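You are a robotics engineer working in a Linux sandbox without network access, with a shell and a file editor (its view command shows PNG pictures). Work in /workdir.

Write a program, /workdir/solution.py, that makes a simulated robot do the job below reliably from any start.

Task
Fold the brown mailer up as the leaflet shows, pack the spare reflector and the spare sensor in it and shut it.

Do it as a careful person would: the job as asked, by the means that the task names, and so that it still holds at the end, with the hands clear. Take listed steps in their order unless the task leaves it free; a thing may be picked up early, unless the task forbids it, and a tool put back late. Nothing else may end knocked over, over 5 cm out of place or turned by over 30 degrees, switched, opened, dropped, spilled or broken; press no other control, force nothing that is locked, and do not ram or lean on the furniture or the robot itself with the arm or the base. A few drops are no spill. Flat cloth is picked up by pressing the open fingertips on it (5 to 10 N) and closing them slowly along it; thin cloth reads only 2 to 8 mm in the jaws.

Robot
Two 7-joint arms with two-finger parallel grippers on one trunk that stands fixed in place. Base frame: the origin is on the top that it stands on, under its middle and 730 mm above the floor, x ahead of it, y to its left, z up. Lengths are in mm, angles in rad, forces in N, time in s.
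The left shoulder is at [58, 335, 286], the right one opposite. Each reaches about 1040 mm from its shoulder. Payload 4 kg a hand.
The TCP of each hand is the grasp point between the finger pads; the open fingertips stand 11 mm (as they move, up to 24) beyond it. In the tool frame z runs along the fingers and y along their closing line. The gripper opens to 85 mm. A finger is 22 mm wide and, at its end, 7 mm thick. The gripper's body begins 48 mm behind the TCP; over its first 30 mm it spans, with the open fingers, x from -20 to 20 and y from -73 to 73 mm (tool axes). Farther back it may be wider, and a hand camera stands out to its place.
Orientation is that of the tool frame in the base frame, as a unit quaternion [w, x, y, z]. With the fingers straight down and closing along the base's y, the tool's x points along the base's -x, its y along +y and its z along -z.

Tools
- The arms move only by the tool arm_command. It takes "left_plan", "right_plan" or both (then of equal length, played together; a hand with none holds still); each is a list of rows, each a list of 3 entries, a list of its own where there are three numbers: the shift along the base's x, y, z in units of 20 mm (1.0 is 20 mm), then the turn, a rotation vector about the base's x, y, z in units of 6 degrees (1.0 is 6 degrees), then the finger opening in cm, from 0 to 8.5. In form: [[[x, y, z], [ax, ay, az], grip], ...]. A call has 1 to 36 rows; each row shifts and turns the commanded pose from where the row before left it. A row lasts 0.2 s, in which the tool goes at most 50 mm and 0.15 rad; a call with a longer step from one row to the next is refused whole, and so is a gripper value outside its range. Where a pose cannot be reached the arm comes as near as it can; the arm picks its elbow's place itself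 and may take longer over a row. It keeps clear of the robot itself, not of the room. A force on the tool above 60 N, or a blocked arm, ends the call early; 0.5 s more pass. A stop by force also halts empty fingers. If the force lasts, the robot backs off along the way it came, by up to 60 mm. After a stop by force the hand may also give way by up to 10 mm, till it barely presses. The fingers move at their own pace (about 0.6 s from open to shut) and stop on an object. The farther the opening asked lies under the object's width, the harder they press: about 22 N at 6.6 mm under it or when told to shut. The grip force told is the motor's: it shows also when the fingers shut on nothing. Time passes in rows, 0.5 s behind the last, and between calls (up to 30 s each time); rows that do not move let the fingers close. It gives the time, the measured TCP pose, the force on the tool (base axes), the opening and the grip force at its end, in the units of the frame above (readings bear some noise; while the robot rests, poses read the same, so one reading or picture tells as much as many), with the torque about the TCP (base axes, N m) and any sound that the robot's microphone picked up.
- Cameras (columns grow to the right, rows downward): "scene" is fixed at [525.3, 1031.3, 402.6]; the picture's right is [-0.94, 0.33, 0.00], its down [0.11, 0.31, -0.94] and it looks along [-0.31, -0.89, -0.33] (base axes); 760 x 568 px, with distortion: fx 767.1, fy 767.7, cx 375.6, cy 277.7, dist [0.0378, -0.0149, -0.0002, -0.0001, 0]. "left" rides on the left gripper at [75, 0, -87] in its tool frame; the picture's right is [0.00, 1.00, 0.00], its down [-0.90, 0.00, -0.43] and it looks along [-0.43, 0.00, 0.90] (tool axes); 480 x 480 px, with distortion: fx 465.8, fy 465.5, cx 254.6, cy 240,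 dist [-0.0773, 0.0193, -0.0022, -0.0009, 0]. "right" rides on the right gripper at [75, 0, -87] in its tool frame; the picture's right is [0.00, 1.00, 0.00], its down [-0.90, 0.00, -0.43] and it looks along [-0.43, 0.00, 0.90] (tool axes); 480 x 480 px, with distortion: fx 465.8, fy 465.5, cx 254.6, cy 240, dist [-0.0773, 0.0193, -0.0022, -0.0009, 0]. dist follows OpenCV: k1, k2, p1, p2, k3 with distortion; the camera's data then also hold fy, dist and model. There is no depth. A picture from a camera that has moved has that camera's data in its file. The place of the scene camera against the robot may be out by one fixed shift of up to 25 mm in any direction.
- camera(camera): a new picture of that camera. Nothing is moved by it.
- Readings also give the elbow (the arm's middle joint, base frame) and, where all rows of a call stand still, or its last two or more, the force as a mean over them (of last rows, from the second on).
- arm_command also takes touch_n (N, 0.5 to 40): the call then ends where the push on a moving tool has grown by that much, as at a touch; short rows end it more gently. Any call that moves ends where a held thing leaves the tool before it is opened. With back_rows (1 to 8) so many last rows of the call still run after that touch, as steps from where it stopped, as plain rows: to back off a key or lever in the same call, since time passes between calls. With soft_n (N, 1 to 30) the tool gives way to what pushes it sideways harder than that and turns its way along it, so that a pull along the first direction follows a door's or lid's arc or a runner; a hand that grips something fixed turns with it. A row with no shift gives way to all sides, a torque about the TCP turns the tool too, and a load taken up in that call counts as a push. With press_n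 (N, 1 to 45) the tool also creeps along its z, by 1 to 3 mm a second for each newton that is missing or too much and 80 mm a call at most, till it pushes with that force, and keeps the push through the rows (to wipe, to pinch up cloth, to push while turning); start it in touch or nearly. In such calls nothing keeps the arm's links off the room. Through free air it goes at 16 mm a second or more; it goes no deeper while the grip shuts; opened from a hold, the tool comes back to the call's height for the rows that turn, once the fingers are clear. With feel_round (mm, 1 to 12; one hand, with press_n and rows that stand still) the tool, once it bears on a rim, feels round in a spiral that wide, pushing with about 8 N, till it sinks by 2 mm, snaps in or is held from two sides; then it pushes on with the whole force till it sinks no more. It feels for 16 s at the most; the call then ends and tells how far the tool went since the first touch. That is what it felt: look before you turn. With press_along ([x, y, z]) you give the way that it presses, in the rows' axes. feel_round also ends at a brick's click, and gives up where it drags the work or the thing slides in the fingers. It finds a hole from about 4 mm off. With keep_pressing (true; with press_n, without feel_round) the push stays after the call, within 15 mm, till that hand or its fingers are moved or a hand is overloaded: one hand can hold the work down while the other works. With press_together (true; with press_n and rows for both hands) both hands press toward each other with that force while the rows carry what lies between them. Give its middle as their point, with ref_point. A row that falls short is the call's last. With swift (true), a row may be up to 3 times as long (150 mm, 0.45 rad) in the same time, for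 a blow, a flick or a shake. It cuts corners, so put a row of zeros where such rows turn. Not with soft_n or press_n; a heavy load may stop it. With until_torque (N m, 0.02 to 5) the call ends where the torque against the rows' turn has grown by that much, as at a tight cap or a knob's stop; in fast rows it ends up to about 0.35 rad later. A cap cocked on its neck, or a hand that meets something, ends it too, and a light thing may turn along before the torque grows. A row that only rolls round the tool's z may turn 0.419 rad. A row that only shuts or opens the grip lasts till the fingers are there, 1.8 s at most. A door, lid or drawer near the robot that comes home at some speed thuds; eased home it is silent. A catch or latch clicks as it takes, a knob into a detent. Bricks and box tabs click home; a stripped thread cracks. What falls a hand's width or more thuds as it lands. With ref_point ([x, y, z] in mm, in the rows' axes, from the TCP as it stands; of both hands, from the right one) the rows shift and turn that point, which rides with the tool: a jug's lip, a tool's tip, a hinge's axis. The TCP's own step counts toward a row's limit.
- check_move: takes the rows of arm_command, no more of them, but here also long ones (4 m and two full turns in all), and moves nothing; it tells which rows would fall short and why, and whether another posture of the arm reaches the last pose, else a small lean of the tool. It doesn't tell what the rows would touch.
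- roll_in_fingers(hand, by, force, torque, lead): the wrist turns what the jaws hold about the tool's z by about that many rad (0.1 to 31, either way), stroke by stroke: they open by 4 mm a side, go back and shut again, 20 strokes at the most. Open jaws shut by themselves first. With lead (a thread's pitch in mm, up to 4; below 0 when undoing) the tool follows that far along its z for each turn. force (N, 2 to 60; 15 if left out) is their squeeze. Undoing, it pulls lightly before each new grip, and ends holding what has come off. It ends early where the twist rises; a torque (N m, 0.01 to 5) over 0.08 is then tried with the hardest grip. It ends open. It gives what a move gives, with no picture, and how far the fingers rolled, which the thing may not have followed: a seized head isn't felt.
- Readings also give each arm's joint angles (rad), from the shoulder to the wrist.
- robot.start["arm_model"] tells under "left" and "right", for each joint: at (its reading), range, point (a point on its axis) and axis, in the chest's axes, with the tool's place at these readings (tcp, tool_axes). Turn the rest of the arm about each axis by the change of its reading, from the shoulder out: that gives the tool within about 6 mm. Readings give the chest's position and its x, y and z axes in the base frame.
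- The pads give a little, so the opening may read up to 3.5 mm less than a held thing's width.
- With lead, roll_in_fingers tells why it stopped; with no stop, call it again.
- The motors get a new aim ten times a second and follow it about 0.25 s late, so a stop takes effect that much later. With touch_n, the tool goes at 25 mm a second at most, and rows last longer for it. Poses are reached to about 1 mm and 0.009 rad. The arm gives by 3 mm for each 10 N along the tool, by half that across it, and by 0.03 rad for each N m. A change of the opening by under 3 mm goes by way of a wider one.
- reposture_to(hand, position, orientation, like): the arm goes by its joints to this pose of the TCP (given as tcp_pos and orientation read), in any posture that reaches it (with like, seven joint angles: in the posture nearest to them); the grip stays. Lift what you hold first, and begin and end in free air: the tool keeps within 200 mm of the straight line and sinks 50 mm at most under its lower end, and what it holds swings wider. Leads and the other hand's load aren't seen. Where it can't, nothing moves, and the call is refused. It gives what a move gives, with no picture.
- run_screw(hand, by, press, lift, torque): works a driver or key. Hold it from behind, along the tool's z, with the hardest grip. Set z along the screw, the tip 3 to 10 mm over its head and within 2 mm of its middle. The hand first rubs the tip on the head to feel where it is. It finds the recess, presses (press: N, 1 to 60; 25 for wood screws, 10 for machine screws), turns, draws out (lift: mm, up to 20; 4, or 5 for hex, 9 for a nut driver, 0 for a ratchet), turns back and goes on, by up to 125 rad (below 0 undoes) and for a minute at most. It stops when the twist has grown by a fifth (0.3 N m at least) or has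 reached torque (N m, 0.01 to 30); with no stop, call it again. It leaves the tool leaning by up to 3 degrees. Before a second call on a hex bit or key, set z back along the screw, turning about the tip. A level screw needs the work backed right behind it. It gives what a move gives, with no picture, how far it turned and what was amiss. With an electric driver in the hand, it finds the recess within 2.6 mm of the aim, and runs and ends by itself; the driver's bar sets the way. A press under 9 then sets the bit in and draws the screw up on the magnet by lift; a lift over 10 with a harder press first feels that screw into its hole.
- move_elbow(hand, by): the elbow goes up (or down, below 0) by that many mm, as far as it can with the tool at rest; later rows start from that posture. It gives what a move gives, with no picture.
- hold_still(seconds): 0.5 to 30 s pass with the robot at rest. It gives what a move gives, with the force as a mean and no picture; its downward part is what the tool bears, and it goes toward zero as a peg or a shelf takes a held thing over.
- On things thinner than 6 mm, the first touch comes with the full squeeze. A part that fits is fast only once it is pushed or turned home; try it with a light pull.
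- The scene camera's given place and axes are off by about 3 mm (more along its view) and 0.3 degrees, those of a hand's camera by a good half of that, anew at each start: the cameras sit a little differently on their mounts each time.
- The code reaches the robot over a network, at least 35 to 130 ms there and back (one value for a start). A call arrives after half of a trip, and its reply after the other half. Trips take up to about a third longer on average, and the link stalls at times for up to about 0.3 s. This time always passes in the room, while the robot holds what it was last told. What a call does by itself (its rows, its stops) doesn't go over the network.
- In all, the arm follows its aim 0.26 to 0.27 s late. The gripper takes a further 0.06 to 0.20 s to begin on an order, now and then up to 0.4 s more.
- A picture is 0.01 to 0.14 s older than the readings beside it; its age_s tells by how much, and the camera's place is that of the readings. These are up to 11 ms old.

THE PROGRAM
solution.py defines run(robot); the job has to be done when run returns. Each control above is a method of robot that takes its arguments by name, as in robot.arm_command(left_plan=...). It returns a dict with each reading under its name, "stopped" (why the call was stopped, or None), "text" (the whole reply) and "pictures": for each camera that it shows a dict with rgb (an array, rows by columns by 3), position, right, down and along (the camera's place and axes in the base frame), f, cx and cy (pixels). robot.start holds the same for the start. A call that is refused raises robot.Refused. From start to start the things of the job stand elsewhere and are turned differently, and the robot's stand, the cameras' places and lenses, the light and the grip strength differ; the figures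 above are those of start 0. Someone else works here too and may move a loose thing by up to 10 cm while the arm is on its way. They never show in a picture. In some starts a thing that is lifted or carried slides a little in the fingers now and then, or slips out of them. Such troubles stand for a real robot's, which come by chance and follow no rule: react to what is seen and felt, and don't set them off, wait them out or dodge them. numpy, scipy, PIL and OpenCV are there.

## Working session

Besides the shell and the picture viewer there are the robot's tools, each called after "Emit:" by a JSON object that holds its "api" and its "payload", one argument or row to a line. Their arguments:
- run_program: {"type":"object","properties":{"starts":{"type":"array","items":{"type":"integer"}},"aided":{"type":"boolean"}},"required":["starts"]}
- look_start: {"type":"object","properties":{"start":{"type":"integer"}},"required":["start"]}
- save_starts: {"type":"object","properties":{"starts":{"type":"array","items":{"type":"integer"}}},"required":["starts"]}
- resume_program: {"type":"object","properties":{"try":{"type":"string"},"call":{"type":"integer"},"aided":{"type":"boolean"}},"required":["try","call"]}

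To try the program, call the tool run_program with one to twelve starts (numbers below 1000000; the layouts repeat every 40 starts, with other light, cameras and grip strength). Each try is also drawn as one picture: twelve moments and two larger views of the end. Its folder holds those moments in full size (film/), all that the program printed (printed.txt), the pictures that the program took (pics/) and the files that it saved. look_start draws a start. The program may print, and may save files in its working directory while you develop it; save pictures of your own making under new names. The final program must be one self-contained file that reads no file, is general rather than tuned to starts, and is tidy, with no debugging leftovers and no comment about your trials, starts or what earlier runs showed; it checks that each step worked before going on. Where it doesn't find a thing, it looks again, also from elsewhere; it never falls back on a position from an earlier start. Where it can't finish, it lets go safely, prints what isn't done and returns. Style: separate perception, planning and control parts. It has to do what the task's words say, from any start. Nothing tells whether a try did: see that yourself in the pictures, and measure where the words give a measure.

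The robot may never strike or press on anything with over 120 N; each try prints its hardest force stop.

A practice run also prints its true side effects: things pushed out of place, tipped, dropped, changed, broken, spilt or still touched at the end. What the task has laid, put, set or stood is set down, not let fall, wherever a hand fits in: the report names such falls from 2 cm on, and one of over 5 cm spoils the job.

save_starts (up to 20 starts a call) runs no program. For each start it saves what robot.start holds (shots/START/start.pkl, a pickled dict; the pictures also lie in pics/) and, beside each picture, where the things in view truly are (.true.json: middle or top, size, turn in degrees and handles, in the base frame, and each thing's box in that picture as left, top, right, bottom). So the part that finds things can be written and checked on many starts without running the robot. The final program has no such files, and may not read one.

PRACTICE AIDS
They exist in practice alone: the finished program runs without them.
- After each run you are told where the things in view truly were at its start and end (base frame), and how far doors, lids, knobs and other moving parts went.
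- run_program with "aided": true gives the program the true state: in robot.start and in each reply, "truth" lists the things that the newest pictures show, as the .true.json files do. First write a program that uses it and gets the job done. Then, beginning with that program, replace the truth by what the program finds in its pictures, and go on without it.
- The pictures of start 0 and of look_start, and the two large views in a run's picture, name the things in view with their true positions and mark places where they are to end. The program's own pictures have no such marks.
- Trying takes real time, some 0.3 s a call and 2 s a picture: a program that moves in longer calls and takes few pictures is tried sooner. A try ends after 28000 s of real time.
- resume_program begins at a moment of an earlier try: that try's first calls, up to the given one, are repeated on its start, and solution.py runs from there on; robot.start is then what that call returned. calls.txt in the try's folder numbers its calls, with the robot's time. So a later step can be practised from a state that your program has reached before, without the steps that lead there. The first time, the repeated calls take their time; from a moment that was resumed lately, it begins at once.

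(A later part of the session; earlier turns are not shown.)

```bash
cd /workdir && cat src/c_plan.py src/c_control.py
```

```text
# ------------------------------------------------------------------------------------------
# Planning
# ------------------------------------------------------------------------------------------

WORK_PLACE = {"x": 280.0, "y": 0.0, "yaw": 90.0}
SLIDE = 100


def free_route(hand, start, goal, height=None, wound=0.0):
    """Waypoints up, over and down to goal. They turn the way that the last joint, wound as far as given,
    allows, and keep the wrist away from the shoulder."""
    (p0, r0, _), (p1, r1, opening) = start, goal
    height = max(p0[2], p1[2]) if height is None else height
    (az0, lean0), (az1, lean1) = tool_angles(r0), tool_angles(r1)
    out0, out1 = (bearing(wrist_from_shoulder(hand, p, r)) for p, r in ((p0, r0), (p1, r1)))
    twist = wrap(az1 - out1) - (wound + wrap(az0 - out0 - wound)) + out1 - out0
    path = [(vec(p0[0], p0[1], height), r0, start[2])]
    for k in np.linspace(0, 1, int(max(abs(twist) / 33, np.linalg.norm((p1 - p0)[:2]) / 130)) + 2)[1:]:
        point, rotation = vec(*(p0 + k * (p1 - p0))[:2], height), turn(lean0 + k * (lean1 - lean0)) @ tool(az0 + k * twist)
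        wrist = wrist_from_shoulder(hand, point, rotation)
        lack = np.sqrt(max(NEAREST ** 2 - wrist[2] ** 2, 0)) - np.linalg.norm(wrist[:2])
        path.append((point + (k < 1) * max(lack, 0) * heading(bearing(wrist)), rotation, opening))
    return path + [goal]


def within_reach(hand, waypoint):
    wrist = wrist_from_shoulder(hand, *waypoint[:2])
    twist = wrap(tool_angles(waypoint[1])[0] - bearing(wrist))
    return NEAREST - 1 <= np.linalg.norm(wrist) <= FARTHEST and abs(twist) <= 150 and abs(bearing(wrist)) < 125


def hand_balls(waypoint):
    """Balls (x, y, z, radius) that cover the fingers, the gripper, its camera and the wrist."""
    position, rotation, opening = waypoint
    balls = [(0, k * y, z, radius) for k in (1, -1) for y, z, radius in
             ((opening / 2 + 4, 8, 11), (opening / 2 + 8, -16, 13), (opening / 2 + 18, -42, 15), (58, -75, 15))]
    balls += [(0, 0, -z, 44) for z in range(110, 340, 45)]
    balls += [(82, 0, -97, 22), (58, 28, -152, 28), (58, -28, -152, 28), (-40, 0, -100, 20)]
    balls = np.array(balls, float)
    balls[:, :3] = balls[:, :3] @ rotation.T + position
    return balls


def gap(balls, others):
    distances = np.linalg.norm(balls[:, None, :3] - others[:, :3], axis=2)
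    return (distances - balls[:, None, 3] - others[:, 3]).min()


def robot_balls():
    """Balls that cover the two arms' columns and the mast between them."""
    balls = [(x, y, z, 48 if z < 220 else 68) for x, y, _ in SHOULDER.values() for z in range(10, 320, 30)]
    balls += [(0, 0, 20, 52), (25, 0, 70, 40)] + [(-0.125 * z, 0, z, 32) for z in range(70, 700, 35)]
    return np.array(balls, float)


def obstacle_balls(mailer, items=()):
    """Balls on the robot's fixed parts, on what stands up of the mailer, and on these items."""
    points = [outline.mean(0) + k * (point - outline.mean(0)) for outline in mailer.outlines().values()
              for a, b in zip(outline, np.roll(outline, -1, 0))
              for point in np.linspace(a, b, int(np.linalg.norm(b - a) // 25) + 2) for k in (1, 0.6, 0.2)]
    balls = [(*point, 3) for point in points if point[2] > 8]
    balls += [(*(item.centre + 10 * UP + k * item.length * heading(item.yaw)), item.width / 2)
              for item in items for k in (-0.3, 0, 0.3)]
    return np.vstack([robot_balls(), *balls])


class Crease:
    """A point on a crease whose panel lies along flat and folds toward rise; paths for shut fingers on it."""

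    def __init__(self, point, flat, rise=UP):
        self.point, self.flat, self.rise = point, flat, rise

    def along(self, angle):
        return self.flat * cos(angle) + self.rise * sin(angle)

    def at(self, angle, radius):
        return self.point + radius * self.along(angle)

    def push(self, rotation, angle, radius):
        """The fingertips on the panel's outer face."""
        inward = self.along(angle + 90)
        return tips_against(self.at(angle, radius) - inward * CARD / 2, inward, rotation)

    def sweep(self, rotation, angles, radius):
        return [self.push(rotation, angle, radius) for angle in angles]

    def beside(self, rotation, distance, height):
        """The fingertips that far from the crease and that high above the bench."""
        return tips_on(vec(*(self.point + distance * self.flat)[:2], height), rotation)

    def prop(self, rotation, angle, length, bite=0, under=20):
        """The fingers' side against the free edge of the rising panel."""
        return self.beside(rotation, length * cos(angle) + CARD / 2 * sin(angle) + 13 - bite,
                           max(1.5, CARD / 2 + length * sin(angle) - under))


def front_crease(mailer, u):
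    return Crease(mailer.point(u, -66.5, CARD / 2), -mailer.v)


def front_pinch(mailer, u, azimuth):
    """The way in to the raised front wall, ending with the wall pinched."""
    crease, rotation = front_crease(mailer, u), mailer.tool(azimuth, 20)
    path = [tips_at(crease.at(angle, 38), rotation, opening) for angle, opening in ((48, 60), (58, 40), (66, 20), (70, 0))]
    return [drawn_back(path[0], 35)] + path


def carried(waypoint, mailer, goal):
    """The waypoint of a hand that holds the mailer, once the mailer has come to goal."""
    rotation = goal.frame @ mailer.frame.T
    return goal.origin + rotation @ (waypoint[0] - mailer.origin), rotation @ waypoint[1], waypoint[2]


def plan_handles(mailer, goal):
    """Ways to raise the front wall and carry the blank to goal by it, the best first. Each gives the lifting
    hand's side, its place along the wall, its azimuth and its lean, and the place and frame of the pinning hand."""
    fixed, options = robot_balls(), []
    for side, u, azimuth, lean in product((1, -1), (40, -40, 70, -70), (-90, 90), (0, 10, 20)):
        crease, rotation = front_crease(mailer, side * u), mailer.tool(side * azimuth, lean)
        pinch = front_pinch(mailer, side * u, side * azimuth)[-1]
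        poses = [crease.prop(rotation, 0, 75), crease.prop(rotation, 80, 63), pinch]
        if not all(within_reach(HAND[side], pose) for pose in poses + [carried(pinch, mailer, goal)]):
            continue
        lifter = np.vstack([hand_balls(pose) for pose in poses])
        if gap(lifter, fixed) < 12:
            continue
        for pin_u, pin_v, pin_azimuth, pin_lean in product((-40, -10, -80), (35, 15), (180, -78, 0), (0, 12)):
            place, frame = (side * (u + pin_u), pin_v, CARD), (side * pin_azimuth, pin_lean)
            pin = tips_on(mailer.point(*place), mailer.tool(*frame), OPEN)
            if abs(place[0]) > 110 or not within_reach(HAND[-side], pin):
                continue
            room = min(gap(hand_balls(pin), fixed), gap(hand_balls(pin), lifter))
            if room > 10:
                cost = (lean + pin_lean + abs(u - 40) / 8 + abs(pin_u + 40) / 10 + (azimuth > 0) * 5
                        + (pin_azimuth != 180) * 6 + max(0, 30 - room) - side)
                options.append((cost, side, side * u, side * azimuth, lean, place, frame))
    return [option[1:] for option in sorted(options, key=lambda option: option[0])]


def between(mailer, goal, share):
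    values = {name: mailer[name] + share * (goal[name] - mailer[name]) for name in ("x", "y")}
    return mailer.changed({**values, "yaw": mailer["yaw"] + share * wrap(goal["yaw"] - mailer["yaw"])})


def work_area(stations):
    """How far each cell lies from all that the flat blank sweeps on its way through the stations and from
    where the fingers work round it at the last."""
    flat = [Mailer({name: station[name] for name in WORK_PLACE}) for station in stations]
    flat.append(flat[-1].changed({"x": flat[-1]["x"] + SLIDE}))
    swept = [outline for a, b in zip(flat, flat[1:]) for share in np.linspace(0, 1, 12)
             for outline in between(a, b, share).outlines().values()]
    swept.append([flat[-2].point(u, v, 0) for u, v in ((268, -20), (268, 45), (195, 120), (-195, 120), (-268, 45), (-268, -20))])
    return cv2.distanceTransform(1 - BENCH.fill(swept), cv2.DIST_L2, 5) * BENCH.cell


def room_for(item, distances):
    """The least of the distances under the item."""
    under = BENCH.fill([item.outline()]) > 0
    return distances[under].min() if under.any() else 0.0


class Grasp:
    """A hand's hold on an item: across its width, the wrist leaning along its length toward the camera."""

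    def __init__(self, hand, item, azimuth, lean, skew=0, offset=0):
        self.hand, self.item, self.azimuth, self.lean, self.skew, self.offset = hand, item, azimuth, lean, skew, offset

    def pose(self, centre, azimuth, opening):
        """The waypoint for the item standing at centre with its length along azimuth."""
        rotation = turn(UP, azimuth) @ tool(0, self.lean)
        point = centre + self.offset * heading(azimuth) + 3 * UP + 6 * rotation[:, 2] * (1, 1, 0)
        return with_grip(tips_on(point, rotation, self.item.width), opening)

    def pick(self):
        return self.pose(self.item.centre, self.azimuth + self.skew, self.item.width + 26)

    def hover(self):
        return drawn_back(self.pick(), 70)

    def put(self, centre, azimuth):
        return self.pose(centre, azimuth, self.item.width - 8)


def plan_grasps(item, obstacles, bench, leans):
    """Holds on the item that the hands can take, the best first."""
    options = []
    for hand, half_turn, skew, offset, lean in product(HANDS, (0, 180), (0, 12, -12, 22, -22), (0, 15), leans):
        grasp = Grasp(hand, item, item.yaw + half_turn, lean, skew, offset)
        pick = grasp.pick()
        if not all(within_reach(hand, pose) for pose in (pick, grasp.hover(), shifted(pick, 35 * UP))):
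            continue
        balls = hand_balls(pick)
        columns, rows = np.clip(BENCH.cells(balls).astype(int), 0, np.array(bench.shape[::-1]) - 1).T
        across = max(0, -SIDE[hand] * item.centre[1])
        cost = abs(lean) * (2 if lean < 0 else 1) + 2.5 * abs(skew) + offset + across / 4 + 2 * (~bench[rows, columns]).sum()
        options.append((cost, grasp, balls))
    judged = []
    for cost, grasp, balls in options:
        room = gap(balls, obstacles)
        if room > 5:
            judged.append((cost + 2 * max(0, 25 - room), grasp))
    return [grasp for _, grasp in sorted(judged, key=lambda option: option[0])]


def plan_spots(item, free, work):
    """Places beside the work place where the item can wait, its length pointing ahead; the best first."""
    side = 1 if item.centre[1] > work["y"] else -1
    wanted = vec(265, work["y"] + side * 320, 0)
    spots = [Item(item.name, (x, work["y"] + k * y), 0) for k in (side, -side)
             for x in range(190, 420, 15) for y in range(230, 560, 15)]
    spots = [spot for spot in spots if room_for(spot, free) > 18]
    return sorted(spots, key=lambda spot: np.linalg.norm(spot.centre - wanted))


def way_to_spot(grasp, spot, height=35):
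    """The way of the lifted item from where it lies to just above the spot."""
    start = shifted(with_grip(grasp.pick(), grasp.item.width - 8), height * UP)
    return free_route(grasp.hand, start, shifted(grasp.put(spot.centre, spot.yaw), 14 * UP))


def slot_in(mailer, item, side):
    return mailer.point(side * (60 - 0.55 * item.width), 5, CARD)


def way_to_slot(grasp, mailer, side):
    """The way of the lifted item: low to the mailer's side, then over the side wall to just above its slot."""
    azimuth, near = mailer["yaw"] - 90, np.sign((grasp.item.centre - mailer.origin) @ mailer.u)
    gate = Item(grasp.item.name, mailer.point(near * 215, -12, 0), azimuth)
    low, slot = way_to_spot(grasp, gate)[:-1], grasp.put(slot_in(mailer, grasp.item, side), azimuth)
    over = shifted(slot, 84 * UP)
    high = (vec(*low[-1][0][:2], over[0][2]), *over[1:])
    return low + [high, shifted(over, -8 * mailer.v), over, shifted(slot, 14 * UP)]


def way_is_free(hand, way, obstacles):
    return all(within_reach(hand, pose) and gap(hand_balls(pose), obstacles) > 5 for pose in way)


# ------------------------------------------------------------------------------------------
# Control
# ------------------------------------------------------------------------------------------


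class StepFailed(Exception):
    """A step did not come out as it should."""


class Arms:
    """Takes the hands through waypoints (position, rotation, opening); None keeps an entry as it is."""

    ROWS = 36

    def __init__(self, robot):
        self.robot = robot
        self.reply = robot.start
        self.aim = {hand: self.pose(hand) for hand in HANDS}
        self.grip = {hand: float(np.clip(self.opening(hand), 0, OPEN)) for hand in HANDS}
        self.clicks = 0
        dbg_note(robot.start)  #DBG

    def pose(self, hand):
        w, x, y, z = self.reply[hand + "_orientation"]
        return vec(*self.reply[hand + "_tcp_pos"]), Rotation.from_quat([x, y, z, w]).as_matrix()

    def force(self, hand):
        return vec(*self.reply[hand + "_contact_force"])

    def opening(self, hand):
        return self.reply[hand + "_opening"]

    def here(self, hand):
        return (*self.aim[hand], self.grip[hand])

    def picture(self, camera):
        reply = self.robot.camera(camera=camera)
        dbg_note(reply, camera)  #DBG
        return reply["pictures"][camera]

    def _rows(self, paths, speed, spin):
        """Rows for each hand, the waypoint that each row leads to, and the waypoints filled in."""
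        rows, filled, owner = {hand: [] for hand in paths}, {hand: [] for hand in paths}, []
        for i in range(max(map(len, paths.values()))):
            steps = {}
            for hand, path in paths.items():
                last = filled[hand][-1] if i else self.here(hand)
                new = [old if entry is None else entry for entry, old in zip(path[min(i, len(path) - 1)], last)]
                filled[hand].append(new)
                steps[hand] = new[0] - last[0], turn_vector(new[1] @ last[1].T), new[2]
            count = int(max(1, *(np.ceil(max(np.linalg.norm(shift) / speed, np.linalg.norm(twist) / spin))
                                 for shift, twist, _ in steps.values())))
            for hand, (shift, twist, opening) in steps.items():
                rows[hand] += [[(shift / count / 20).tolist(), (twist / count / 6).tolist(), opening / 10]] * count
            owner += [i] * count
        return rows, owner, filled

    def move(self, paths, speed=45, spin=8, carrying=False, **options):
        """Plays the paths together, at speed mm and spin degrees a row. Tells whether they ran to their end."""
        rows, owner, filled = self._rows(paths, speed, spin)
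        short = False
        for first in range(0, len(owner), self.ROWS):
            plans = {hand + "_plan": rows[hand][first:first + self.ROWS] for hand in paths}
            self.reply = self.robot.arm_command(**plans, **options)
            self.clicks += sum(line.count("click") for line in self.reply["text"].split("\n") if "heard" in line)
            short = short or "out of reach" in self.reply["text"]
            dbg_note(self.reply)  #DBG
            if self.reply["stopped"]:
                break
        stopped = self.reply["stopped"]
        dbg_move(self, filled)  #DBG
        for hand in paths:
            self.aim[hand] = self.pose(hand) if stopped or short else tuple(filled[hand][-1][:2])
            self.grip[hand] = filled[hand][-1][2]
        if stopped and "left the tool" in stopped and not carrying:
            row = first + int(stopped.split("row ")[1].split()[0].strip(":")) - 1
            rest = owner[min(row, len(owner) - 1)]
            return self.move({hand: filled[hand][rest:] for hand in paths}, speed, spin, **options)
        return not stopped

    def follow(self, hand, path, speed=45, spin=8, **options):
        return self.move({hand: path}, speed, spin, **options)

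    def route(self, hand, goal, height=None):
        wound = -SIDE[hand] * np.degrees(self.reply[hand + "_joint angles"][6])
        return free_route(hand, self.here(hand), goal, height, wound)

    def routes(self, goals, height=None):
        """Routes of equal length for these hands, so that they come down together."""
        paths = {hand: self.route(hand, goal, height) for hand, goal in goals.items()}
        length = max(map(len, paths.values()))
        for path in paths.values():
            path[-1:-1] = [path[-2]] * (length - len(path))
        return paths

    def travel(self, goals, height=None, **options):
        """Goes through free air to a waypoint for each hand, and comes to rest there."""
        paths = {hand: path + path[-1:] * 3 for hand, path in self.routes(goals, height).items()}
        if not self.move(paths, spin=8.4, **options):
            raise StepFailed("a hand was stopped on its way: " + self.reply["stopped"])
        for hand, goal in goals.items():
            self.aim[hand] = self.pose(hand)
            if np.linalg.norm(self.aim[hand][0] - goal[0]) > 25:
                raise StepFailed(f"the {hand} hand could not reach its place")

    def reaches(self, paths):
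        """Asks the robot whether the hands can go along these paths together."""
        rows, _, _ = self._rows(paths, 1000, 90)
        try:
            reply = self.robot.check_move(**{hand + "_plan": rows[hand] for hand in paths})
        except self.robot.Refused:
            return False
        NCALL[0] += 1; dbg("check", *paths, reply["text"][:200])  #DBG
        return "short" not in reply["text"]
```

```bash
cd /workdir && sed -n 1,420p src/e_job.py
```

```text
# ------------------------------------------------------------------------------------------
# The job
# ------------------------------------------------------------------------------------------

SIDES = (1, -1)
SURVEY = ((300, 240, -90), (380, 150, 0), (300, 240, 90))


def require(condition, trouble):
    if not condition:
        raise StepFailed(trouble)


def still(rows, opening=None):
    return [(None, None, opening)] * rows


class Worker:
    """What all the steps share: the arms, the eyes, and what is known of the things."""

    def __init__(self, robot):
        self.arms = Arms(robot)
        self.eyes = Eyes(self.arms)
        self.mailer = self.bench = self.held = None
        self.work = Mailer(WORK_PLACE)
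        self.items = {}

    def glance(self, sides, doubts=None, shift=0):
        """Brings what is known of the mailer up to date, from where these hands are."""
        views = [self.eyes.view(HAND[side]) for side in sides]
        dbg_track(self.mailer, doubts, shift, len(views), self.eyes)  #DBG
        seen = track_mailer(views, self.mailer, doubts or {}, shift)
        if mismatch(views, seen) > 0.04:
            again = track_mailer(views, self.mailer, doubts or {}, 110)
            seen = min((seen, again), key=lambda mailer: mismatch(views, mailer))
        seen = dbg_seen(seen, mismatch(views, seen), doubts)  #DBG
        self.mailer = seen
        return views

    def look(self, sides, doubts=None, shift=0, high=False):
        """The same from above the mailer's front corners; from higher up to see the standing lid."""
        u, v, z, lean = (140, -120, 390, 10) if high else (150, -110, 230, 0)
        self.arms.travel({HAND[side]: (self.mailer.point(side * u, v, z), self.mailer.tool(0, lean), None)
                          for side in sides})
        return self.glance(sides, doubts, shift)

    def follow(self, hand, path, speed=45, **options):
        require(self.arms.follow(hand, path, speed, **options), f"the {hand} hand was stopped: {self.arms.reply['stopped']}")

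    def both(self, path_of, speed=45, **options):
        done = self.arms.move({HAND[side]: path_of(side) for side in SIDES}, speed, **options)
        require(done, f"the hands were stopped: {self.arms.reply['stopped']}")

    def pin(self, hand, place, frame, height=150):
        """Presses the blank on the bench with the open fingers."""
        point, rotation = self.mailer.point(*place), self.mailer.tool(*frame)
        self.arms.travel({hand: tips_on(point + 8 * UP, rotation, OPEN)}, height)
        self.follow(hand, [tips_on(point - 12 * UP, rotation, OPEN)], 5)
        require(self.arms.force(hand)[2] > 12, "the pinning hand does not bear on the blank")

    def require_pinch(self, hand, what, thickness=CARD):
        require(abs(self.arms.opening(hand) - thickness) < 2 + thickness / 6, f"the {hand} hand missed the {what}")

    def let_go(self, hand, opening=40):
        pose = with_grip(self.arms.here(hand), opening)
        self.arms.follow(hand, [pose] * 3 + [shifted(drawn_back(pose, 45), 15 * UP)])

    def hands_off(self):
        """Sets down what is carried, lets go and lifts both hands clear."""
        if self.held:
            hand, self.held = self.held.hand, None
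            pose = self.arms.here(hand)
            self.arms.follow(hand, [shifted(pose, -pose[0][2] * UP)], 4, touch_n=4)
            self.let_go(hand, min(OPEN, self.arms.opening(hand) + 12))
        for hand in HANDS:
            if 1.5 < self.arms.opening(hand) < 14:
                self.let_go(hand, 30)
            position, rotation, _ = self.arms.here(hand)
            if position[2] < 200:
                self.arms.follow(hand, [(vec(*position[:2], 200), rotation, None)], 25)

    def attempt(self, step, *arguments, tries=3):
        """Does a step; after a failure it takes the hands off and begins the step anew."""
        for left in reversed(range(tries)):
            try:
                return step(*arguments)
            except (StepFailed, self.arms.robot.Refused) as trouble:
                print(f"{step.__name__.replace('_', ' ')}: {trouble}")
                dbg("FAILED", step.__name__, trouble)  #DBG
                if not left:
                    raise StepFailed(str(trouble))
                self.hands_off()


class Surveyor(Worker):
    """Finds the things."""

    def views_from(self, places, height=400):
        """A view from each hand at its (x, y, azimuth)."""
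        self.arms.travel({hand: (vec(x, y, height), tool(azimuth), OPEN) for hand, (x, y, azimuth) in places.items()},
                         max(height, *(self.arms.here(hand)[0][2] for hand in places)))
        return [self.eyes.view(hand) for hand in places]

    def overview(self):
        return [view for x, y, azimuth in SURVEY
                for view in self.views_from({HAND[side]: (x, side * y, side * azimuth) for side in SIDES})]

    def survey(self):
        views = self.overview()
        mailer, share = search_blank(views)
        require(share > 0.4, "the flat mailer is not to be seen")
        self.mailer = self.eyes.calibrate(views, mailer)
        dbg_seen(self.mailer, mismatch(views, self.mailer), None); dbg(self.eyes.mounts, self.eyes.gains)  #DBG
        require(mismatch(views, self.mailer) < 0.1, "the views of the flat mailer do not agree")
        self.bench = bench_map(views, self.mailer)
        for name in Item.SIZES:
            self.find(name, views)

    def find(self, name, views=()):
        """Finds an item: in these views, else from above its last place, else all over the bench."""
        item, sure = search_item(views, name, self.bench)
        guess = item or self.items.get(name)
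        if sure < 0.5 and guess:
            side = 1 if guess.centre[1] > 0 else -1
            self.stand_by(HAND[-side])
            for ahead, azimuth in ((80, 0), (20, -side * 50)):
                x, y = max(guess.centre[0] + ahead, 310), guess.centre[1] - side * 50
                closer = self.views_from({HAND[side]: (x, y, azimuth)}, 330)
                item, sure = max((item, sure), search_item(closer, name, self.bench), key=lambda found: found[1])
                if sure >= 0.5:
                    break
        if item is None:
            wide = self.views_from({HAND[side]: (330, side * 320, -side * 35) for side in SIDES})
            item, sure = search_item(wide + self.overview(), name, self.bench)
        require(item, f"the {name} is not to be seen")
        dbg_item(item, sure)  #DBG
        self.items[name] = item

    def stand_by(self, hand, high=False):
        place = vec(400, SIDE[hand] * 330, 520) if high else vec(350, SIDE[hand] * 300, 300)
        if np.linalg.norm(self.arms.here(hand)[0] - place) > 30:
            self.arms.travel({hand: (place, tool(0, -35 if high else 0), None)})


class Packer(Surveyor):
    """Moves the two items."""

    def obstacles(self, name):
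        return obstacle_balls(self.mailer, [item for other, item in self.items.items() if other != name])

    def plan_packing(self, item, mailer, side):
        """A hold by the near hand in which the item can go straight into the mailer, and the way there."""
        obstacles = obstacle_balls(mailer)
        for grasp in plan_grasps(item, obstacles, self.bench, range(10, 37, 4)):
            if grasp.skew == grasp.offset == 0 and SIDE[grasp.hand] * (item.centre[1] - mailer["y"]) > 0:
                way = way_to_slot(grasp, mailer, side)
                if way_is_free(grasp.hand, way[:-1], obstacles):
                    yield grasp, way

    def plan_parking(self, item, stations):
        """A hold in which the item can go to a free spot beside the work place, and the way there."""
        ground = self.bench & (BENCH.fill([other.outline(25) for other in self.items.values() if other.name != item.name]) == 0)
        ground = ground | (BENCH.fill([item.outline(25)]) > 0)
        free = cv2.distanceTransform(ground.astype(np.uint8), cv2.DIST_L2, 5) * BENCH.cell
        spots, obstacles = plan_spots(item, np.minimum(free, work_area(stations)), self.work), self.obstacles(item.name)
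        for grasp in plan_grasps(item, obstacles, self.bench, range(-18, 55, 6))[:60]:
            for spot in spots[:40]:
                way = way_to_spot(grasp, spot)
                if way_is_free(grasp.hand, way, obstacles):
                    yield grasp, way
                    break

    def approach(self, name, plans):
        """Brings a hand over the item by the first plan that the robot can carry out, and looks closely."""
        item = self.items[name]
        for grasp, way in islice(plans(item), 12):
            side = SIDE[grasp.hand]
            self.stand_by(HAND[-side], high=min(side * item.centre[1], side * way[-1][0][1]) < -100)
            height = max(self.arms.here(grasp.hand)[0][2], 220)
            if self.arms.reaches({grasp.hand: self.arms.route(grasp.hand, grasp.hover(), height) + [grasp.pick()] + way}):
                break
        else:
            raise StepFailed(f"no hand can take the {name}")
        dbg("grasp", name, grasp.hand, grasp.azimuth, grasp.lean, grasp.skew, grasp.offset, way[-1][0])  #DBG
        self.arms.travel({grasp.hand: grasp.hover()}, height)
        view = self.eyes.view(grasp.hand)
        sharpness, seen = fit_outline(view, item, 22, item.yaw + np.arange(-12, 13))
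        coloured, _ = judge_item(view, seen)
        dbg_item(seen, sharpness, coloured)  #DBG
        if sharpness < 0.5 or coloured < 0.1:
            self.arms.follow(grasp.hand, [drawn_back(grasp.hover(), 90)] * 4)
            self.find(name, [view, self.eyes.view(grasp.hand)])
            return None
        self.items[name] = seen
        return Grasp(grasp.hand, seen, grasp.azimuth + seen.yaw - item.yaw, grasp.lean, grasp.skew, grasp.offset), way

    def transfer(self, name, plans):
        """Picks the item up, carries it along the planned way and sets it down."""
        for _ in range(3):
            ready = self.approach(name, plans)
            if ready:
                break
        require(ready, f"the {name} is not where it was seen")
        grasp, way = ready
        hand, width = grasp.hand, grasp.item.width
        self.follow(hand, [grasp.hover(), drawn_back(grasp.pick(), 36)], 20)
        require(self.arms.follow(hand, [grasp.pick()], 5, touch_n=6), f"the fingers touched something above the {name}")
        self.follow(hand, still(5, width - 8))
        if abs(self.arms.opening(hand) - width) > 4:
            self.let_go(hand, width + 26)
            raise StepFailed(f"the fingers missed the {name}")
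        self.held = grasp
        self.arms.follow(hand, [shifted(self.arms.here(hand), 35 * UP)] + way[1:] + still(2), 30, spin=6, carrying=True)
        if self.arms.opening(hand) < width - 5:
            self.held = None
            self.items[name] = Item(name, self.arms.pose(hand)[0], grasp.item.yaw)
            raise StepFailed(f"the {name} slipped out of the fingers")
        require(not self.arms.reply["stopped"], f"the hand with the {name} was stopped")
        self.arms.follow(hand, [shifted(way[-1], -17 * UP)], 2, touch_n=3, carrying=True)
        self.held = None
        pose = with_grip(self.arms.here(hand), width + 10)
        self.follow(hand, [pose] * 4 + [shifted(drawn_back(pose, 25), 10 * UP), shifted(drawn_back(pose, 70), 50 * UP)]
                    + still(3), 30)
        self.items[name] = Item(name, pose[0] + 15 * pose[1][:, 2], tool_angles(pose[1])[0])
        view = self.eyes.view(hand)
        sharpness, seen = fit_outline(view, self.items[name], 20, self.items[name].yaw + np.arange(-10, 11))
        dbg_item(seen, sharpness, *judge_item(view, seen))  #DBG
        require(sharpness > 0.45 and judge_item(view, seen)[0] > 0.1, f"the {name} is not where it was set down")
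        self.items[name] = seen

    def with_search(self, name, step):
        """Does step; if it fails, the item is looked for before the next attempt."""
        try:
            step()
        except StepFailed:
            self.hands_off()
            self.find(name)
            raise

    def clear_away(self, name, stations):
        """Moves the item aside if it lies where the mailer is to be folded."""
        item = self.items[name]
        if room_for(item, work_area(stations)) < 10 or abs(item.centre[1] - self.work["y"]) < 255:
            self.with_search(name, lambda: self.transfer(name, lambda item: self.plan_parking(item, stations)))

    def is_packed(self, name):
        corners = (self.items[name].outline() - self.mailer.origin) @ self.mailer.frame
        return abs(corners[:, 0]).max() < 86 and abs(corners[:, 1] - 4).max() < 53

    def pack(self, name):
        others = [self.items[other] for other in self.items if other != name and self.is_packed(other)]
        offset = (others[0] if others else self.items[name]).centre - self.mailer.origin
        side = np.sign(offset @ self.mailer.u) * (-1 if others else 1)

        def step():
            if not any(self.plan_packing(self.items[name], self.mailer, side)):
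                self.transfer(name, lambda item: self.plan_parking(item, [self.mailer]))
            self.transfer(name, lambda item: self.plan_packing(item, self.mailer, side))
            require(self.is_packed(name), f"the {name} does not lie well inside")

        if not self.is_packed(name):
            self.with_search(name, step)


class Folder(Surveyor):
    """Folds the blank up into an open box."""

    def raise_edge(self, hand, rotation, crease, length, bite=11, height=130):
        """Lifts a flat panel by its edge: first a little by friction, then from below to nearly upright."""
        def at(distance, z):
            return crease.beside(rotation, distance + 7, z)

        self.arms.travel({hand: at(length + 7, 5)}, height)
        path = [at(length + beyond, -1.2) for beyond in (7, 1, -5, -bite, -bite)]
        self.follow(hand, path + [at(length * cos(angle) - bite, length * sin(angle) - 3) for angle in (15, 30, 42)], 20)
        self.follow(hand, [at(length + 3, 22), at(length + 16, 14), at(length + 16, 2)], 12)
        stations = ((10, 8, 12), (20, 8, 12), (32, 8, 14), (45, 6, 17), (57, 3, 20), (68, 0, 20), (80, 0, 20))
        self.follow(hand, [crease.prop(rotation, angle, length, *rest) for angle, *rest in stations], 12)

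    def ease_back(self, hand, rotation, crease, length):
        self.follow(hand, [crease.prop(rotation, angle, length + 3) for angle in (68, 55, 40, 20)], 12)

    def at_work_place(self):
        return np.linalg.norm(self.mailer.origin - self.work.origin) < 15 and abs(wrap(self.mailer["yaw"] - 90)) < 5

    def fetch_blank(self):
        """Raises the front wall and carries the blank by it to the work place. Returns the side of the hand."""
        for side, u, azimuth, lean, place, frame in plan_handles(self.mailer, self.work)[:15]:
            hand, rotation = HAND[side], self.mailer.tool(azimuth, lean)
            goals = {hand: front_crease(self.mailer, u).prop(rotation, 80, 63),
                     HAND[-side]: tips_on(self.mailer.point(*place), self.mailer.tool(*frame), OPEN)}
            if self.arms.reaches(self.arms.routes(goals)):
                break
        else:
            raise StepFailed("the hands cannot get at the front wall")
        dbg("handle", side, u, azimuth, lean, place, frame)  #DBG
        above = self.mailer.point(u + side * 60, -135, 210), rotation, None
        self.arms.travel({hand: above, HAND[-side]: shifted(goals[HAND[-side]], 180 * UP)})
        self.pin(HAND[-side], place, frame)
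        expected = self.mailer
        self.glance([side])
        require(np.linalg.norm(self.mailer.point(*place) - expected.point(*place)) < 20, "the blank has been moved")
        if self.mailer["front"] < 28:
            self.raise_edge(hand, rotation, front_crease(self.mailer, u), 63, height=150)
            self.ease_back(hand, rotation, front_crease(self.mailer, u), 63)
            self.arms.travel({hand: above})
            self.glance([side], {"front": (0, 38, 60)})
            require(self.mailer["front"] > 25, "the front wall did not rise")
        path = front_pinch(self.mailer, u, azimuth)
        self.arms.travel({hand: path[0]})
        self.follow(hand, path[1:] + still(3), 8)
        self.require_pinch(hand, "front wall")
        self.arms.travel({HAND[-side]: (self.work.point(-side * 120, 40, 160), self.work.tool(180), None)})
        self.arms.follow(hand, [carried(path[-1], self.mailer, self.work)] + still(2), 9, spin=1.8)
        self.mailer = self.mailer.changed(WORK_PLACE)
        self.require_pinch(hand, "front wall")
        return side

    def fold_front_wall(self):
        """Brings the blank to the work place and creases the front wall so far that it stays upright."""
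        if self.mailer["front"] > 5:
            self.look(SIDES, {"front": (0, self.mailer["front"], 100)}, 60)
        side = 1 if self.at_work_place() and self.mailer["front"] > 28 else self.fetch_blank()
        hand = HAND[side]
        self.pin(HAND[-side], (-side * 15, 50, CARD), (side * 180, -10), None)
        pose = with_grip(self.arms.here(hand), 60)
        self.follow(hand, [pose] * 3 + [shifted(drawn_back(pose, 35), -15 * self.mailer.v)])
        upright, leaning = self.mailer.tool(-side * 90), self.mailer.tool(-side * 90, 20, side * 5)
        above = self.mailer.point(side * 100, -135, 210), upright, 0
        self.arms.travel({hand: above})
        self.glance([side], {"front": (0, 38, 100)}, 15)
        require(self.at_work_place() and self.mailer["front"] > 25, "the blank has not come to the work place")
        crease = front_crease(self.mailer, side * 35)
        self.arms.travel({hand: crease.prop(upright, 25, 72)})
        self.follow(hand, [crease.prop(upright, angle, 63) for angle in (40, 55, 68, 80)]
                    + crease.sweep(upright, (95, 110), 48) + crease.sweep(leaning, (125, 140), 52), 8)
        flat = crease.push(leaning, 175, 52)
        self.arms.follow(hand, [crease.push(leaning, 160, 52), flat, shifted(flat, -5.4 * UP)] + still(1), 3)
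        self.follow(hand, crease.sweep(leaning, (165, 150, 135, 120, 100, 85), 52)
                    + [tips_on(self.mailer.point(side * 35, -100, 52), leaning)], 8)
        self.look(SIDES, {"front": (30, 89, 100), **{("front ear", side): (-60, -39, 10) for side in SIDES}})
        require(self.mailer["front"] > 75, "the front wall does not stay up")

    def crease_side(self, side):
        """Turns both ears of a side in, and starts the crease of its inner wall."""
        hand, outward = HAND[side], side * self.mailer.u
        front_ear, back_ear, inner = ("front ear", side), ("back ear", side), ("inner", side)
        if self.arms.here(hand)[0][2] < 210:
            self.look(SIDES, {front_ear: (-60, 88, 100), back_ear: (0, 88, 100), inner: (0, 30, 50)}, 20)
        self.pin(HAND[-side], (-side * 85, 56, CARD), (-side * 78,), None)
        self.glance([side])
        mailer = self.mailer
        if mailer[front_ear] < 70:
            crease, rotation = Crease(mailer.point(side * 104.5, -66.5, 32), outward, mailer.v), mailer.tool(0, 10)
            self.arms.travel({hand: crease.push(rotation, -65, 45)})
            self.follow(hand, crease.sweep(rotation, [*range(-40, 161, 20), 175], 45), 10)
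            self.follow(hand, crease.sweep(rotation, (160, 140, 120, 100, 80, 65), 45), 10)
        if mailer[back_ear] < 70:
            crease, rotation = Crease(mailer.point(side * 104.5, 98, CARD / 2), outward), mailer.tool(0, 25)
            self.raise_edge(hand, rotation, crease, 62.5, bite=9)
            self.follow(hand, crease.sweep(rotation, (95, 110, 125, 140, 155, 166, 175), 46), 8)
            self.follow(hand, crease.sweep(rotation, (160, 140, 120, 100, 85), 46) + [crease.beside(rotation, 36, 46)], 10)
        if mailer[inner] < 22:
            crease, rotation = Crease(mailer.point(side * 176, 15, CARD / 2), outward), mailer.tool(0, 12)
            self.raise_edge(hand, rotation, crease, 63)
            self.ease_back(hand, rotation, crease, 63)
        doubts = {"front": (70, 81, 95), front_ear: (-60, 88, 100), back_ear: (0, 88, 100), inner: (0, 30, 50)}
        self.look(SIDES, doubts)
        require(min(self.mailer[front_ear], self.mailer[back_ear]) > 70, "an ear does not stay turned in")
        require(self.mailer[inner] > 22, "the inner wall did not rise")

    @staticmethod
    def ear_pose(mailer, side, angle, hold, lean, sink=0.0, opening=0):
        """The fingers on a back ear, hold = (along the back wall, along the ear), with the wall at angle."""
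        crease = Crease(mailer.point(side * 104.5, 66.5, CARD / 2), mailer.v)
        point = crease.at(angle, hold[0]) + hold[1] * crease.along(angle + 90) - sink * UP
        return point, mailer.tool(180, lean), opening

    def pinch_ears(self, sides, angle, hold, lean):
        poses = {HAND[side]: self.ear_pose(self.mailer, side, angle, hold, lean, opening=45) for side in sides}
        self.arms.travel({hand: drawn_back(pose, 45) for hand, pose in poses.items()},
                         max(120, *(self.arms.here(hand)[0][2] for hand in poses)))
        require(self.arms.move({hand: [pose] + still(4, 0) for hand, pose in poses.items()}, 15), "an ear is in the way")
        for hand in poses:
            self.require_pinch(hand, "back ear")

    def raise_back_wall(self, side):
        """Raises the back wall by its ears; the hand of the other side goes on holding it."""
        angle = self.mailer["back"]
        self.arms.travel({HAND[k]: (self.mailer.point(k * 200, 10, 190), self.mailer.tool(180), None) for k in SIDES})
        if angle < 25:
            self.pinch_ears(SIDES, angle, (25, 54), angle)
            stations = ((1, angle, 0), (1, angle + 8, 0), (1, max(16, angle + 8), 0), (0.95, max(24, angle + 8), 0.5),
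                        (0.65, 32, 1), (0.3, 40, 1), (0, 48, 1.5))
            self.both(lambda k: [self.ear_pose(self.work.changed({"x": self.work["x"] + ahead * SLIDE}), k, rise, (25, 54), rise, sink)
                                 for ahead, rise, sink in stations], 12)
            self.mailer, angle = self.mailer.changed({**WORK_PLACE, "back": 46}), 46
            for k in (-side, side):
                self.let_go(HAND[k])
                self.pinch_ears([k], angle, (50, 45), -3)
        else:
            self.pinch_ears(SIDES, angle, (50, 45), -3)
        self.both(lambda k: [self.ear_pose(self.mailer, k, angle + share * (89 - angle), (50, 45), share * (89 - angle) - 3, 2.5 * share)
                             for share in np.linspace(0, 1, 9)[1:]], 8)
        self.let_go(HAND[side])
        self.look([side], {"back": (30, 89, 100)}, 10)
        require(self.mailer["back"] > 83, "the back wall is not upright")

    def right_front_wall(self, side):
        """Pushes the front wall just past upright, so that its ears lie below the wall tops."""
        crease, rotation = front_crease(self.mailer, side * 55), self.mailer.tool(0, 17)
        self.arms.travel({HAND[side]: crease.push(rotation, 62, 50)})
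        self.follow(HAND[side], crease.sweep(rotation, (80, 90, 95, 95, 95, 85, 70, 60), 50), 6)

    def roll_wall(self, side):
        """Raises the outer wall, rolls the inner wall over the ears and presses its tabs into their slots."""
        mailer, hand, v = self.mailer, HAND[side], 30
        rotation, chain = mailer.tool(0, 17), Crease(mailer.point(side * 108, v, CARD / 2), side * mailer.u)
```

```bash
cd /workdir && sed -n 420,620p src/e_job.py
```

```text
        def at(u, z, opening=0, tilt=0, width=0):
            return with_grip(tips_on(mailer.point(side * u, v, z), mailer.tool(0, 17, -side * tilt), width), opening)

        def under_edge(outer, inner, clear=0):
            point = chain.at(outer, 70) + 62 * chain.along(outer + inner) + (13 + clear) * chain.flat
            return tips_on(vec(*point[:2], max(4, point[2] - 25)), rotation)

        def on_inner_wall(outer, top, inner, radius, opening=0):
            """The finger that is nearer the mailer's middle on the inner wall, at these three folds."""
            point = chain.at(outer, 63) + 7 * chain.along(outer + top) + radius * chain.along(outer + top + inner)
            inward = chain.along(outer + top + inner + 90)
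            finger = -np.sign(rotation[:, 1] @ chain.flat)
            middle = rotation @ vec(0, finger * (opening / 2 + 3.5), 0)
            lead = ((tip_corners(opening, (finger,)) @ rotation.T - middle) @ inward).max()
            return tips_at(point - (lead + CARD / 2) * inward - middle, rotation, opening)

        clicks = self.arms.clicks
        self.arms.travel({hand: under_edge(0, 25, 8)})
        self.follow(hand, [under_edge(*folds) for folds in ((0, 35), (2, 50), (10, 60), (18, 68))]
                    + [on_inner_wall(outer, 10, 62, 36) for outer in (30, 45, 60, 75, 90)], 8)
        self.follow(hand, [on_inner_wall(*state) for state in ((75, 7, 52, 36), (60, 4, 40, 36), (52, 2, 36, 34))], 8)
        self.follow(hand, [on_inner_wall(*state) for state in ((58, 3, 40, 20), (66, 4, 44, 8), (80, 4, 44, 7))], 6)
        self.follow(hand, [at(*place) for place in ((108, 80), (104, 77), (101, 74), (99, 70), (99, 66), (100, 63),
                                                   (102, 60), (103, 58), (103, 58))] + still(2), 2)
        self.follow(hand, [at(103, 70), at(125, 80), at(160, 80)] + still(2, 50), 8)
        self.follow(hand, [on_inner_wall(*folds, 35, 50) for folds in ((42, 42, 30), (60, 50, 40), (75, 58, 46), (90, 66, 52))], 8)
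        for width, z in ((44, 28), (40, 16), (40, 6), (30, 6), (22, 7), (15, 8)):
            self.follow(hand, [at(110 - width / 2, z, width, width=width)], 4)
        self.follow(hand, [at(104.5, 8, width=9)] * 3, 3)
        self.follow(hand, [at(105, 7, tilt=3, width=9), at(105.5, 7, tilt=6, width=9)] + still(2), 3)
        self.follow(hand, [at(104.5, 7, width=9)] + still(3, 24), 3)

        def top(v, z, opening=0):
            return with_grip(tips_on(mailer.point(side * 104, v, z), mailer.tool(0, 12)), opening)

        self.follow(hand, [top(10, 78, 24)] + still(3, 0), 20)
        for v in (10, -30, 35):
            self.follow(hand, [top(v, 78), top(v, 68)], 20)
            self.follow(hand, [top(v, 58)] * 3, 2)
            self.follow(hand, [top(v, 78)])
            if self.arms.clicks >= clicks + 2:
                break
        self.mailer = mailer.changed({("outer", side): 90, ("top", side): 84, ("inner", side): 96})
        return self.arms.clicks > clicks

    def hold_wall(self, side, v):
        """Holds the box by a finished side wall."""
        pose = with_grip(tips_on(self.mailer.point(side * 104.5, v, 20), self.mailer.tool(0, 15), 9), 40)
        self.arms.travel({HAND[side]: shifted(pose, 60 * UP)})
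        self.follow(HAND[side], [pose] + still(4, 0) + [with_grip(shifted(pose, -2.5 * UP), 0)], 20)
        self.require_pinch(HAND[side], "side wall", 9.5)

    def release_wall(self, side):
        pose = with_grip(self.arms.here(HAND[side]), 35)
        self.follow(HAND[side], [pose] * 3 + [shifted(pose, 100 * UP)])

    def close_first_side(self):
        self.raise_back_wall(1)
        self.right_front_wall(1)
        require(self.roll_wall(1), "the first side wall did not click home")

    def close_second_side(self):
        self.hold_wall(1, 25)
        if self.arms.opening("right") < 14:
            self.let_go("right")
        self.look([-1], {"back": (70, 85, 95), "front": (75, 89, 95)})
        require(self.roll_wall(-1), "the second side wall did not click home")
        self.release_wall(1)
        self.look(SIDES, {("outer", side): (30, 90, 93) for side in SIDES})
        require(min(self.mailer["outer", side] for side in SIDES) > 82, "a side wall has sprung open")


class Closer(Folder):
    """Shuts the lid. Its angles count from upright toward the front."""

    def lid_crease(self, u=0.0, v=66.5):
        return Crease(self.mailer.point(u, v, 64.5), UP, -self.mailer.v)

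    def crease_tuck(self, side):
        """Bends the tuck flap over while the other hand holds the box."""
        self.hold_wall(-side, -20)
        hand, lid = HAND[side], self.lid_crease(side * 20)
        root = self.mailer.outlines()["lid"][1:3].mean(0) - lid.point
        rest = np.degrees(np.arctan2(-root @ self.mailer.v, root[2]))

        def on_flap(angle, flap, radius, opening=0):
            return tips_at(lid.at(angle, 130) + radius * lid.along(flap), self.mailer.tool(side * 90, flap), opening)

        grip = on_flap(rest, rest + 4, 28, 60)
        self.arms.travel({hand: shifted(grip, 55 * UP)}, max(330, self.arms.here(hand)[0][2]))
        self.follow(hand, [grip] + [on_flap(rest, rest + 4, 28)] * 4, 20)
        self.require_pinch(hand, "tuck flap")
        bend = ((-8, 15), (-14, 35), (-22, 55), (-28, 70), (-32, 80), (-32, 80))
        self.follow(hand, [on_flap(*angles, 28) for angles in bend], 10, spin=5.7)
        self.follow(hand, [on_flap(*angles, 28) for angles in ((-10, 68), (14, 68), (6, 60))]
                    + [on_flap(6, 60, 28, 40)] * 3 + [on_flap(6, 60, 85, 40)], 15, spin=5.7)
        self.arms.travel({hand: (self.mailer.point(side * 230, -80, 300), self.mailer.tool(side * 60), None)})
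        self.release_wall(-side)
        self.look(SIDES, {"lid": (-20, 3, 30), "tuck": (0, 53, 80)}, high=True)
        require(self.mailer["tuck"] > 40, "the tuck flap does not stay bent")

    def wing_pose(self, side, angle, fold, opening=0):
        """The fingers on a wing that is folded in by fold, with the lid at angle."""
        lid = self.lid_crease(side * 96.5)
        wing = side * self.mailer.u * cos(fold) + lid.along(angle + 90) * sin(fold)
        rotation = tool_frame(-lid.along(angle) * cos(20) - wing * sin(20), wing)
        return tips_at(lid.at(angle, 80) + 42 * wing, rotation, opening)

    def enter_wings(self):
        """Turns both wings in and lowers the lid till they stand between the side walls."""
        self.arms.travel({HAND[side]: drawn_back(self.wing_pose(side, 5, 0, 70), 45) for side in SIDES})
        self.both(lambda side: [self.wing_pose(side, 5, 0, 70)] + [self.wing_pose(side, 5, 0)] * 4, 20)
        for hand in HANDS:
            self.require_pinch(hand, "wing")
        self.both(lambda side: [self.wing_pose(side, 4, fold) for fold in (20, 40, 60, 80, 95, 95)], 12, spin=6.9)
        self.both(lambda side: [self.wing_pose(side, *angles) for angles in ((12, 95), (22, 95), (32, 95))], 8)
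        self.both(lambda side: [self.wing_pose(side, angle, 93) for angle in (42, 50, 50)], 8)

    def leave_wing(self, side):
        pose = self.wing_pose(side, 50, 90, 22)
        self.follow(HAND[side], [pose] * 4 + [drawn_back(pose, 42)], 25)
        self.follow(HAND[side], [(self.mailer.point(side * 130, -120, 135), self.mailer.tool(0, 55), 22),
                                 (self.mailer.point(side * 190, -125, 165), self.mailer.tool(0, 45), 0)])

    def shut_lid(self, side=1):
        """One finger takes the lid over and brings it down while the other steers the tuck flap in."""
        self.enter_wings()
        mailer, steering, pressing = self.mailer, HAND[side], HAND[-side]
        lid, behind, ahead = self.lid_crease(v=69), mailer.tool(180, -10), mailer.tool(0, 22)

        def on_lid(angle, depth=1.5):
            return shifted(lid.push(behind, angle, 24), depth * lid.along(angle + 90))

        def on_flap(angle, fold, radius):
            return Crease(lid.at(angle, 130), UP, -mailer.v).push(ahead, angle + fold, radius)

        self.leave_wing(-side)
        self.follow(pressing, [(mailer.point(-side * 190, -60, 230), mailer.tool(0), 0)])
        self.arms.travel({pressing: on_lid(50, -12)}, 230)
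        self.follow(pressing, [on_lid(50, -3), on_lid(52), on_lid(52)], 5)
        self.leave_wing(side)
        self.follow(steering, [(mailer.point(side * 120, -110, 220), ahead, 0), on_flap(52, 30, 45)])
        for state in ((53, 60, 44), (53, 80, 40), (53, 100, 36), (54, 112, 34)):
            self.follow(steering, [on_flap(*state)] * 2, 6)
        for angle, fold in ((60, 111), (65, 109), (70, 107)):
            self.both(lambda k: [on_flap(angle, fold, 32) if k == side else on_lid(angle + 1)] * 2, 5)
        self.follow(steering, [shifted(self.arms.here(steering), 10 * UP - 25 * mailer.v), (mailer.point(0, -90, 150), ahead, 0)])
        self.follow(pressing, [on_lid(angle) for angle in (80, 88, 92, 92)], 3)
        self.follow(steering, [tips_on(mailer.point(0, -45, z), mailer.tool(0, 10)) for z in (100, 75)])
        self.follow(steering, [tips_on(mailer.point(0, -45, 58), mailer.tool(0, 10))] * 3, 3)
        self.both(lambda k: [shifted(self.arms.here(HAND[k]), 100 * UP + k * aside * mailer.u) for aside in (0, 130)])
        self.mailer = mailer.changed({"back": 88, "lid": 92, "tuck": 88})
        self.look(SIDES, {"lid": (0, 92, 96), "tuck": (30, 88, 100), **{("wing", k): (20, 89, 95) for k in SIDES}}, 10)
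        require(self.mailer["back"] + self.mailer["lid"] > 173, "the lid does not stay shut")
        require(min(self.mailer["wing", k] for k in SIDES) > 75 and self.mailer["tuck"] > 75, "a flap stands outside")


class Job(Packer, Closer):
    """All the steps in their order."""

    def steps(self):
        yield "finding the mailer and the spare parts", self.survey, ()
        for name in self.items:
            yield "making room", self.clear_away, (name, [self.mailer, self.work])
        yield "the front wall", self.fold_front_wall, ()
        for side in SIDES:
            yield "the ears", self.crease_side, (side,)
        yield "the back wall and the first side wall", self.close_first_side, ()
        yield "the second side wall", self.close_second_side, ()
        for name in self.items:
            yield f"packing the {name}", self.pack, (name,)
        yield "the tuck flap", self.prepare_lid, ()
        yield "shutting the lid", self.shut_lid, ()

    def prepare_lid(self):
        self.look(SIDES, {"lid": (-20, 2, 30), "back": (75, 85, 95)}, high=True)
        self.crease_tuck(1)


def run(robot):
    job = Job(robot)
    dbg_count = -1  #DBG
    for what, step, arguments in job.steps():
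        dbg_count += 1  #DBG
        if dbg_step(job, dbg_count, what): continue  #DBG
        try:
            job.attempt(step, *arguments)
        except StepFailed as trouble:
            print(f"Not done: {what}, and all that comes after it ({trouble}).")
            break
    else:
        print("Done: the mailer is folded, packed and shut.")
    if STOP: return  #DBG
    job.hands_off()
```

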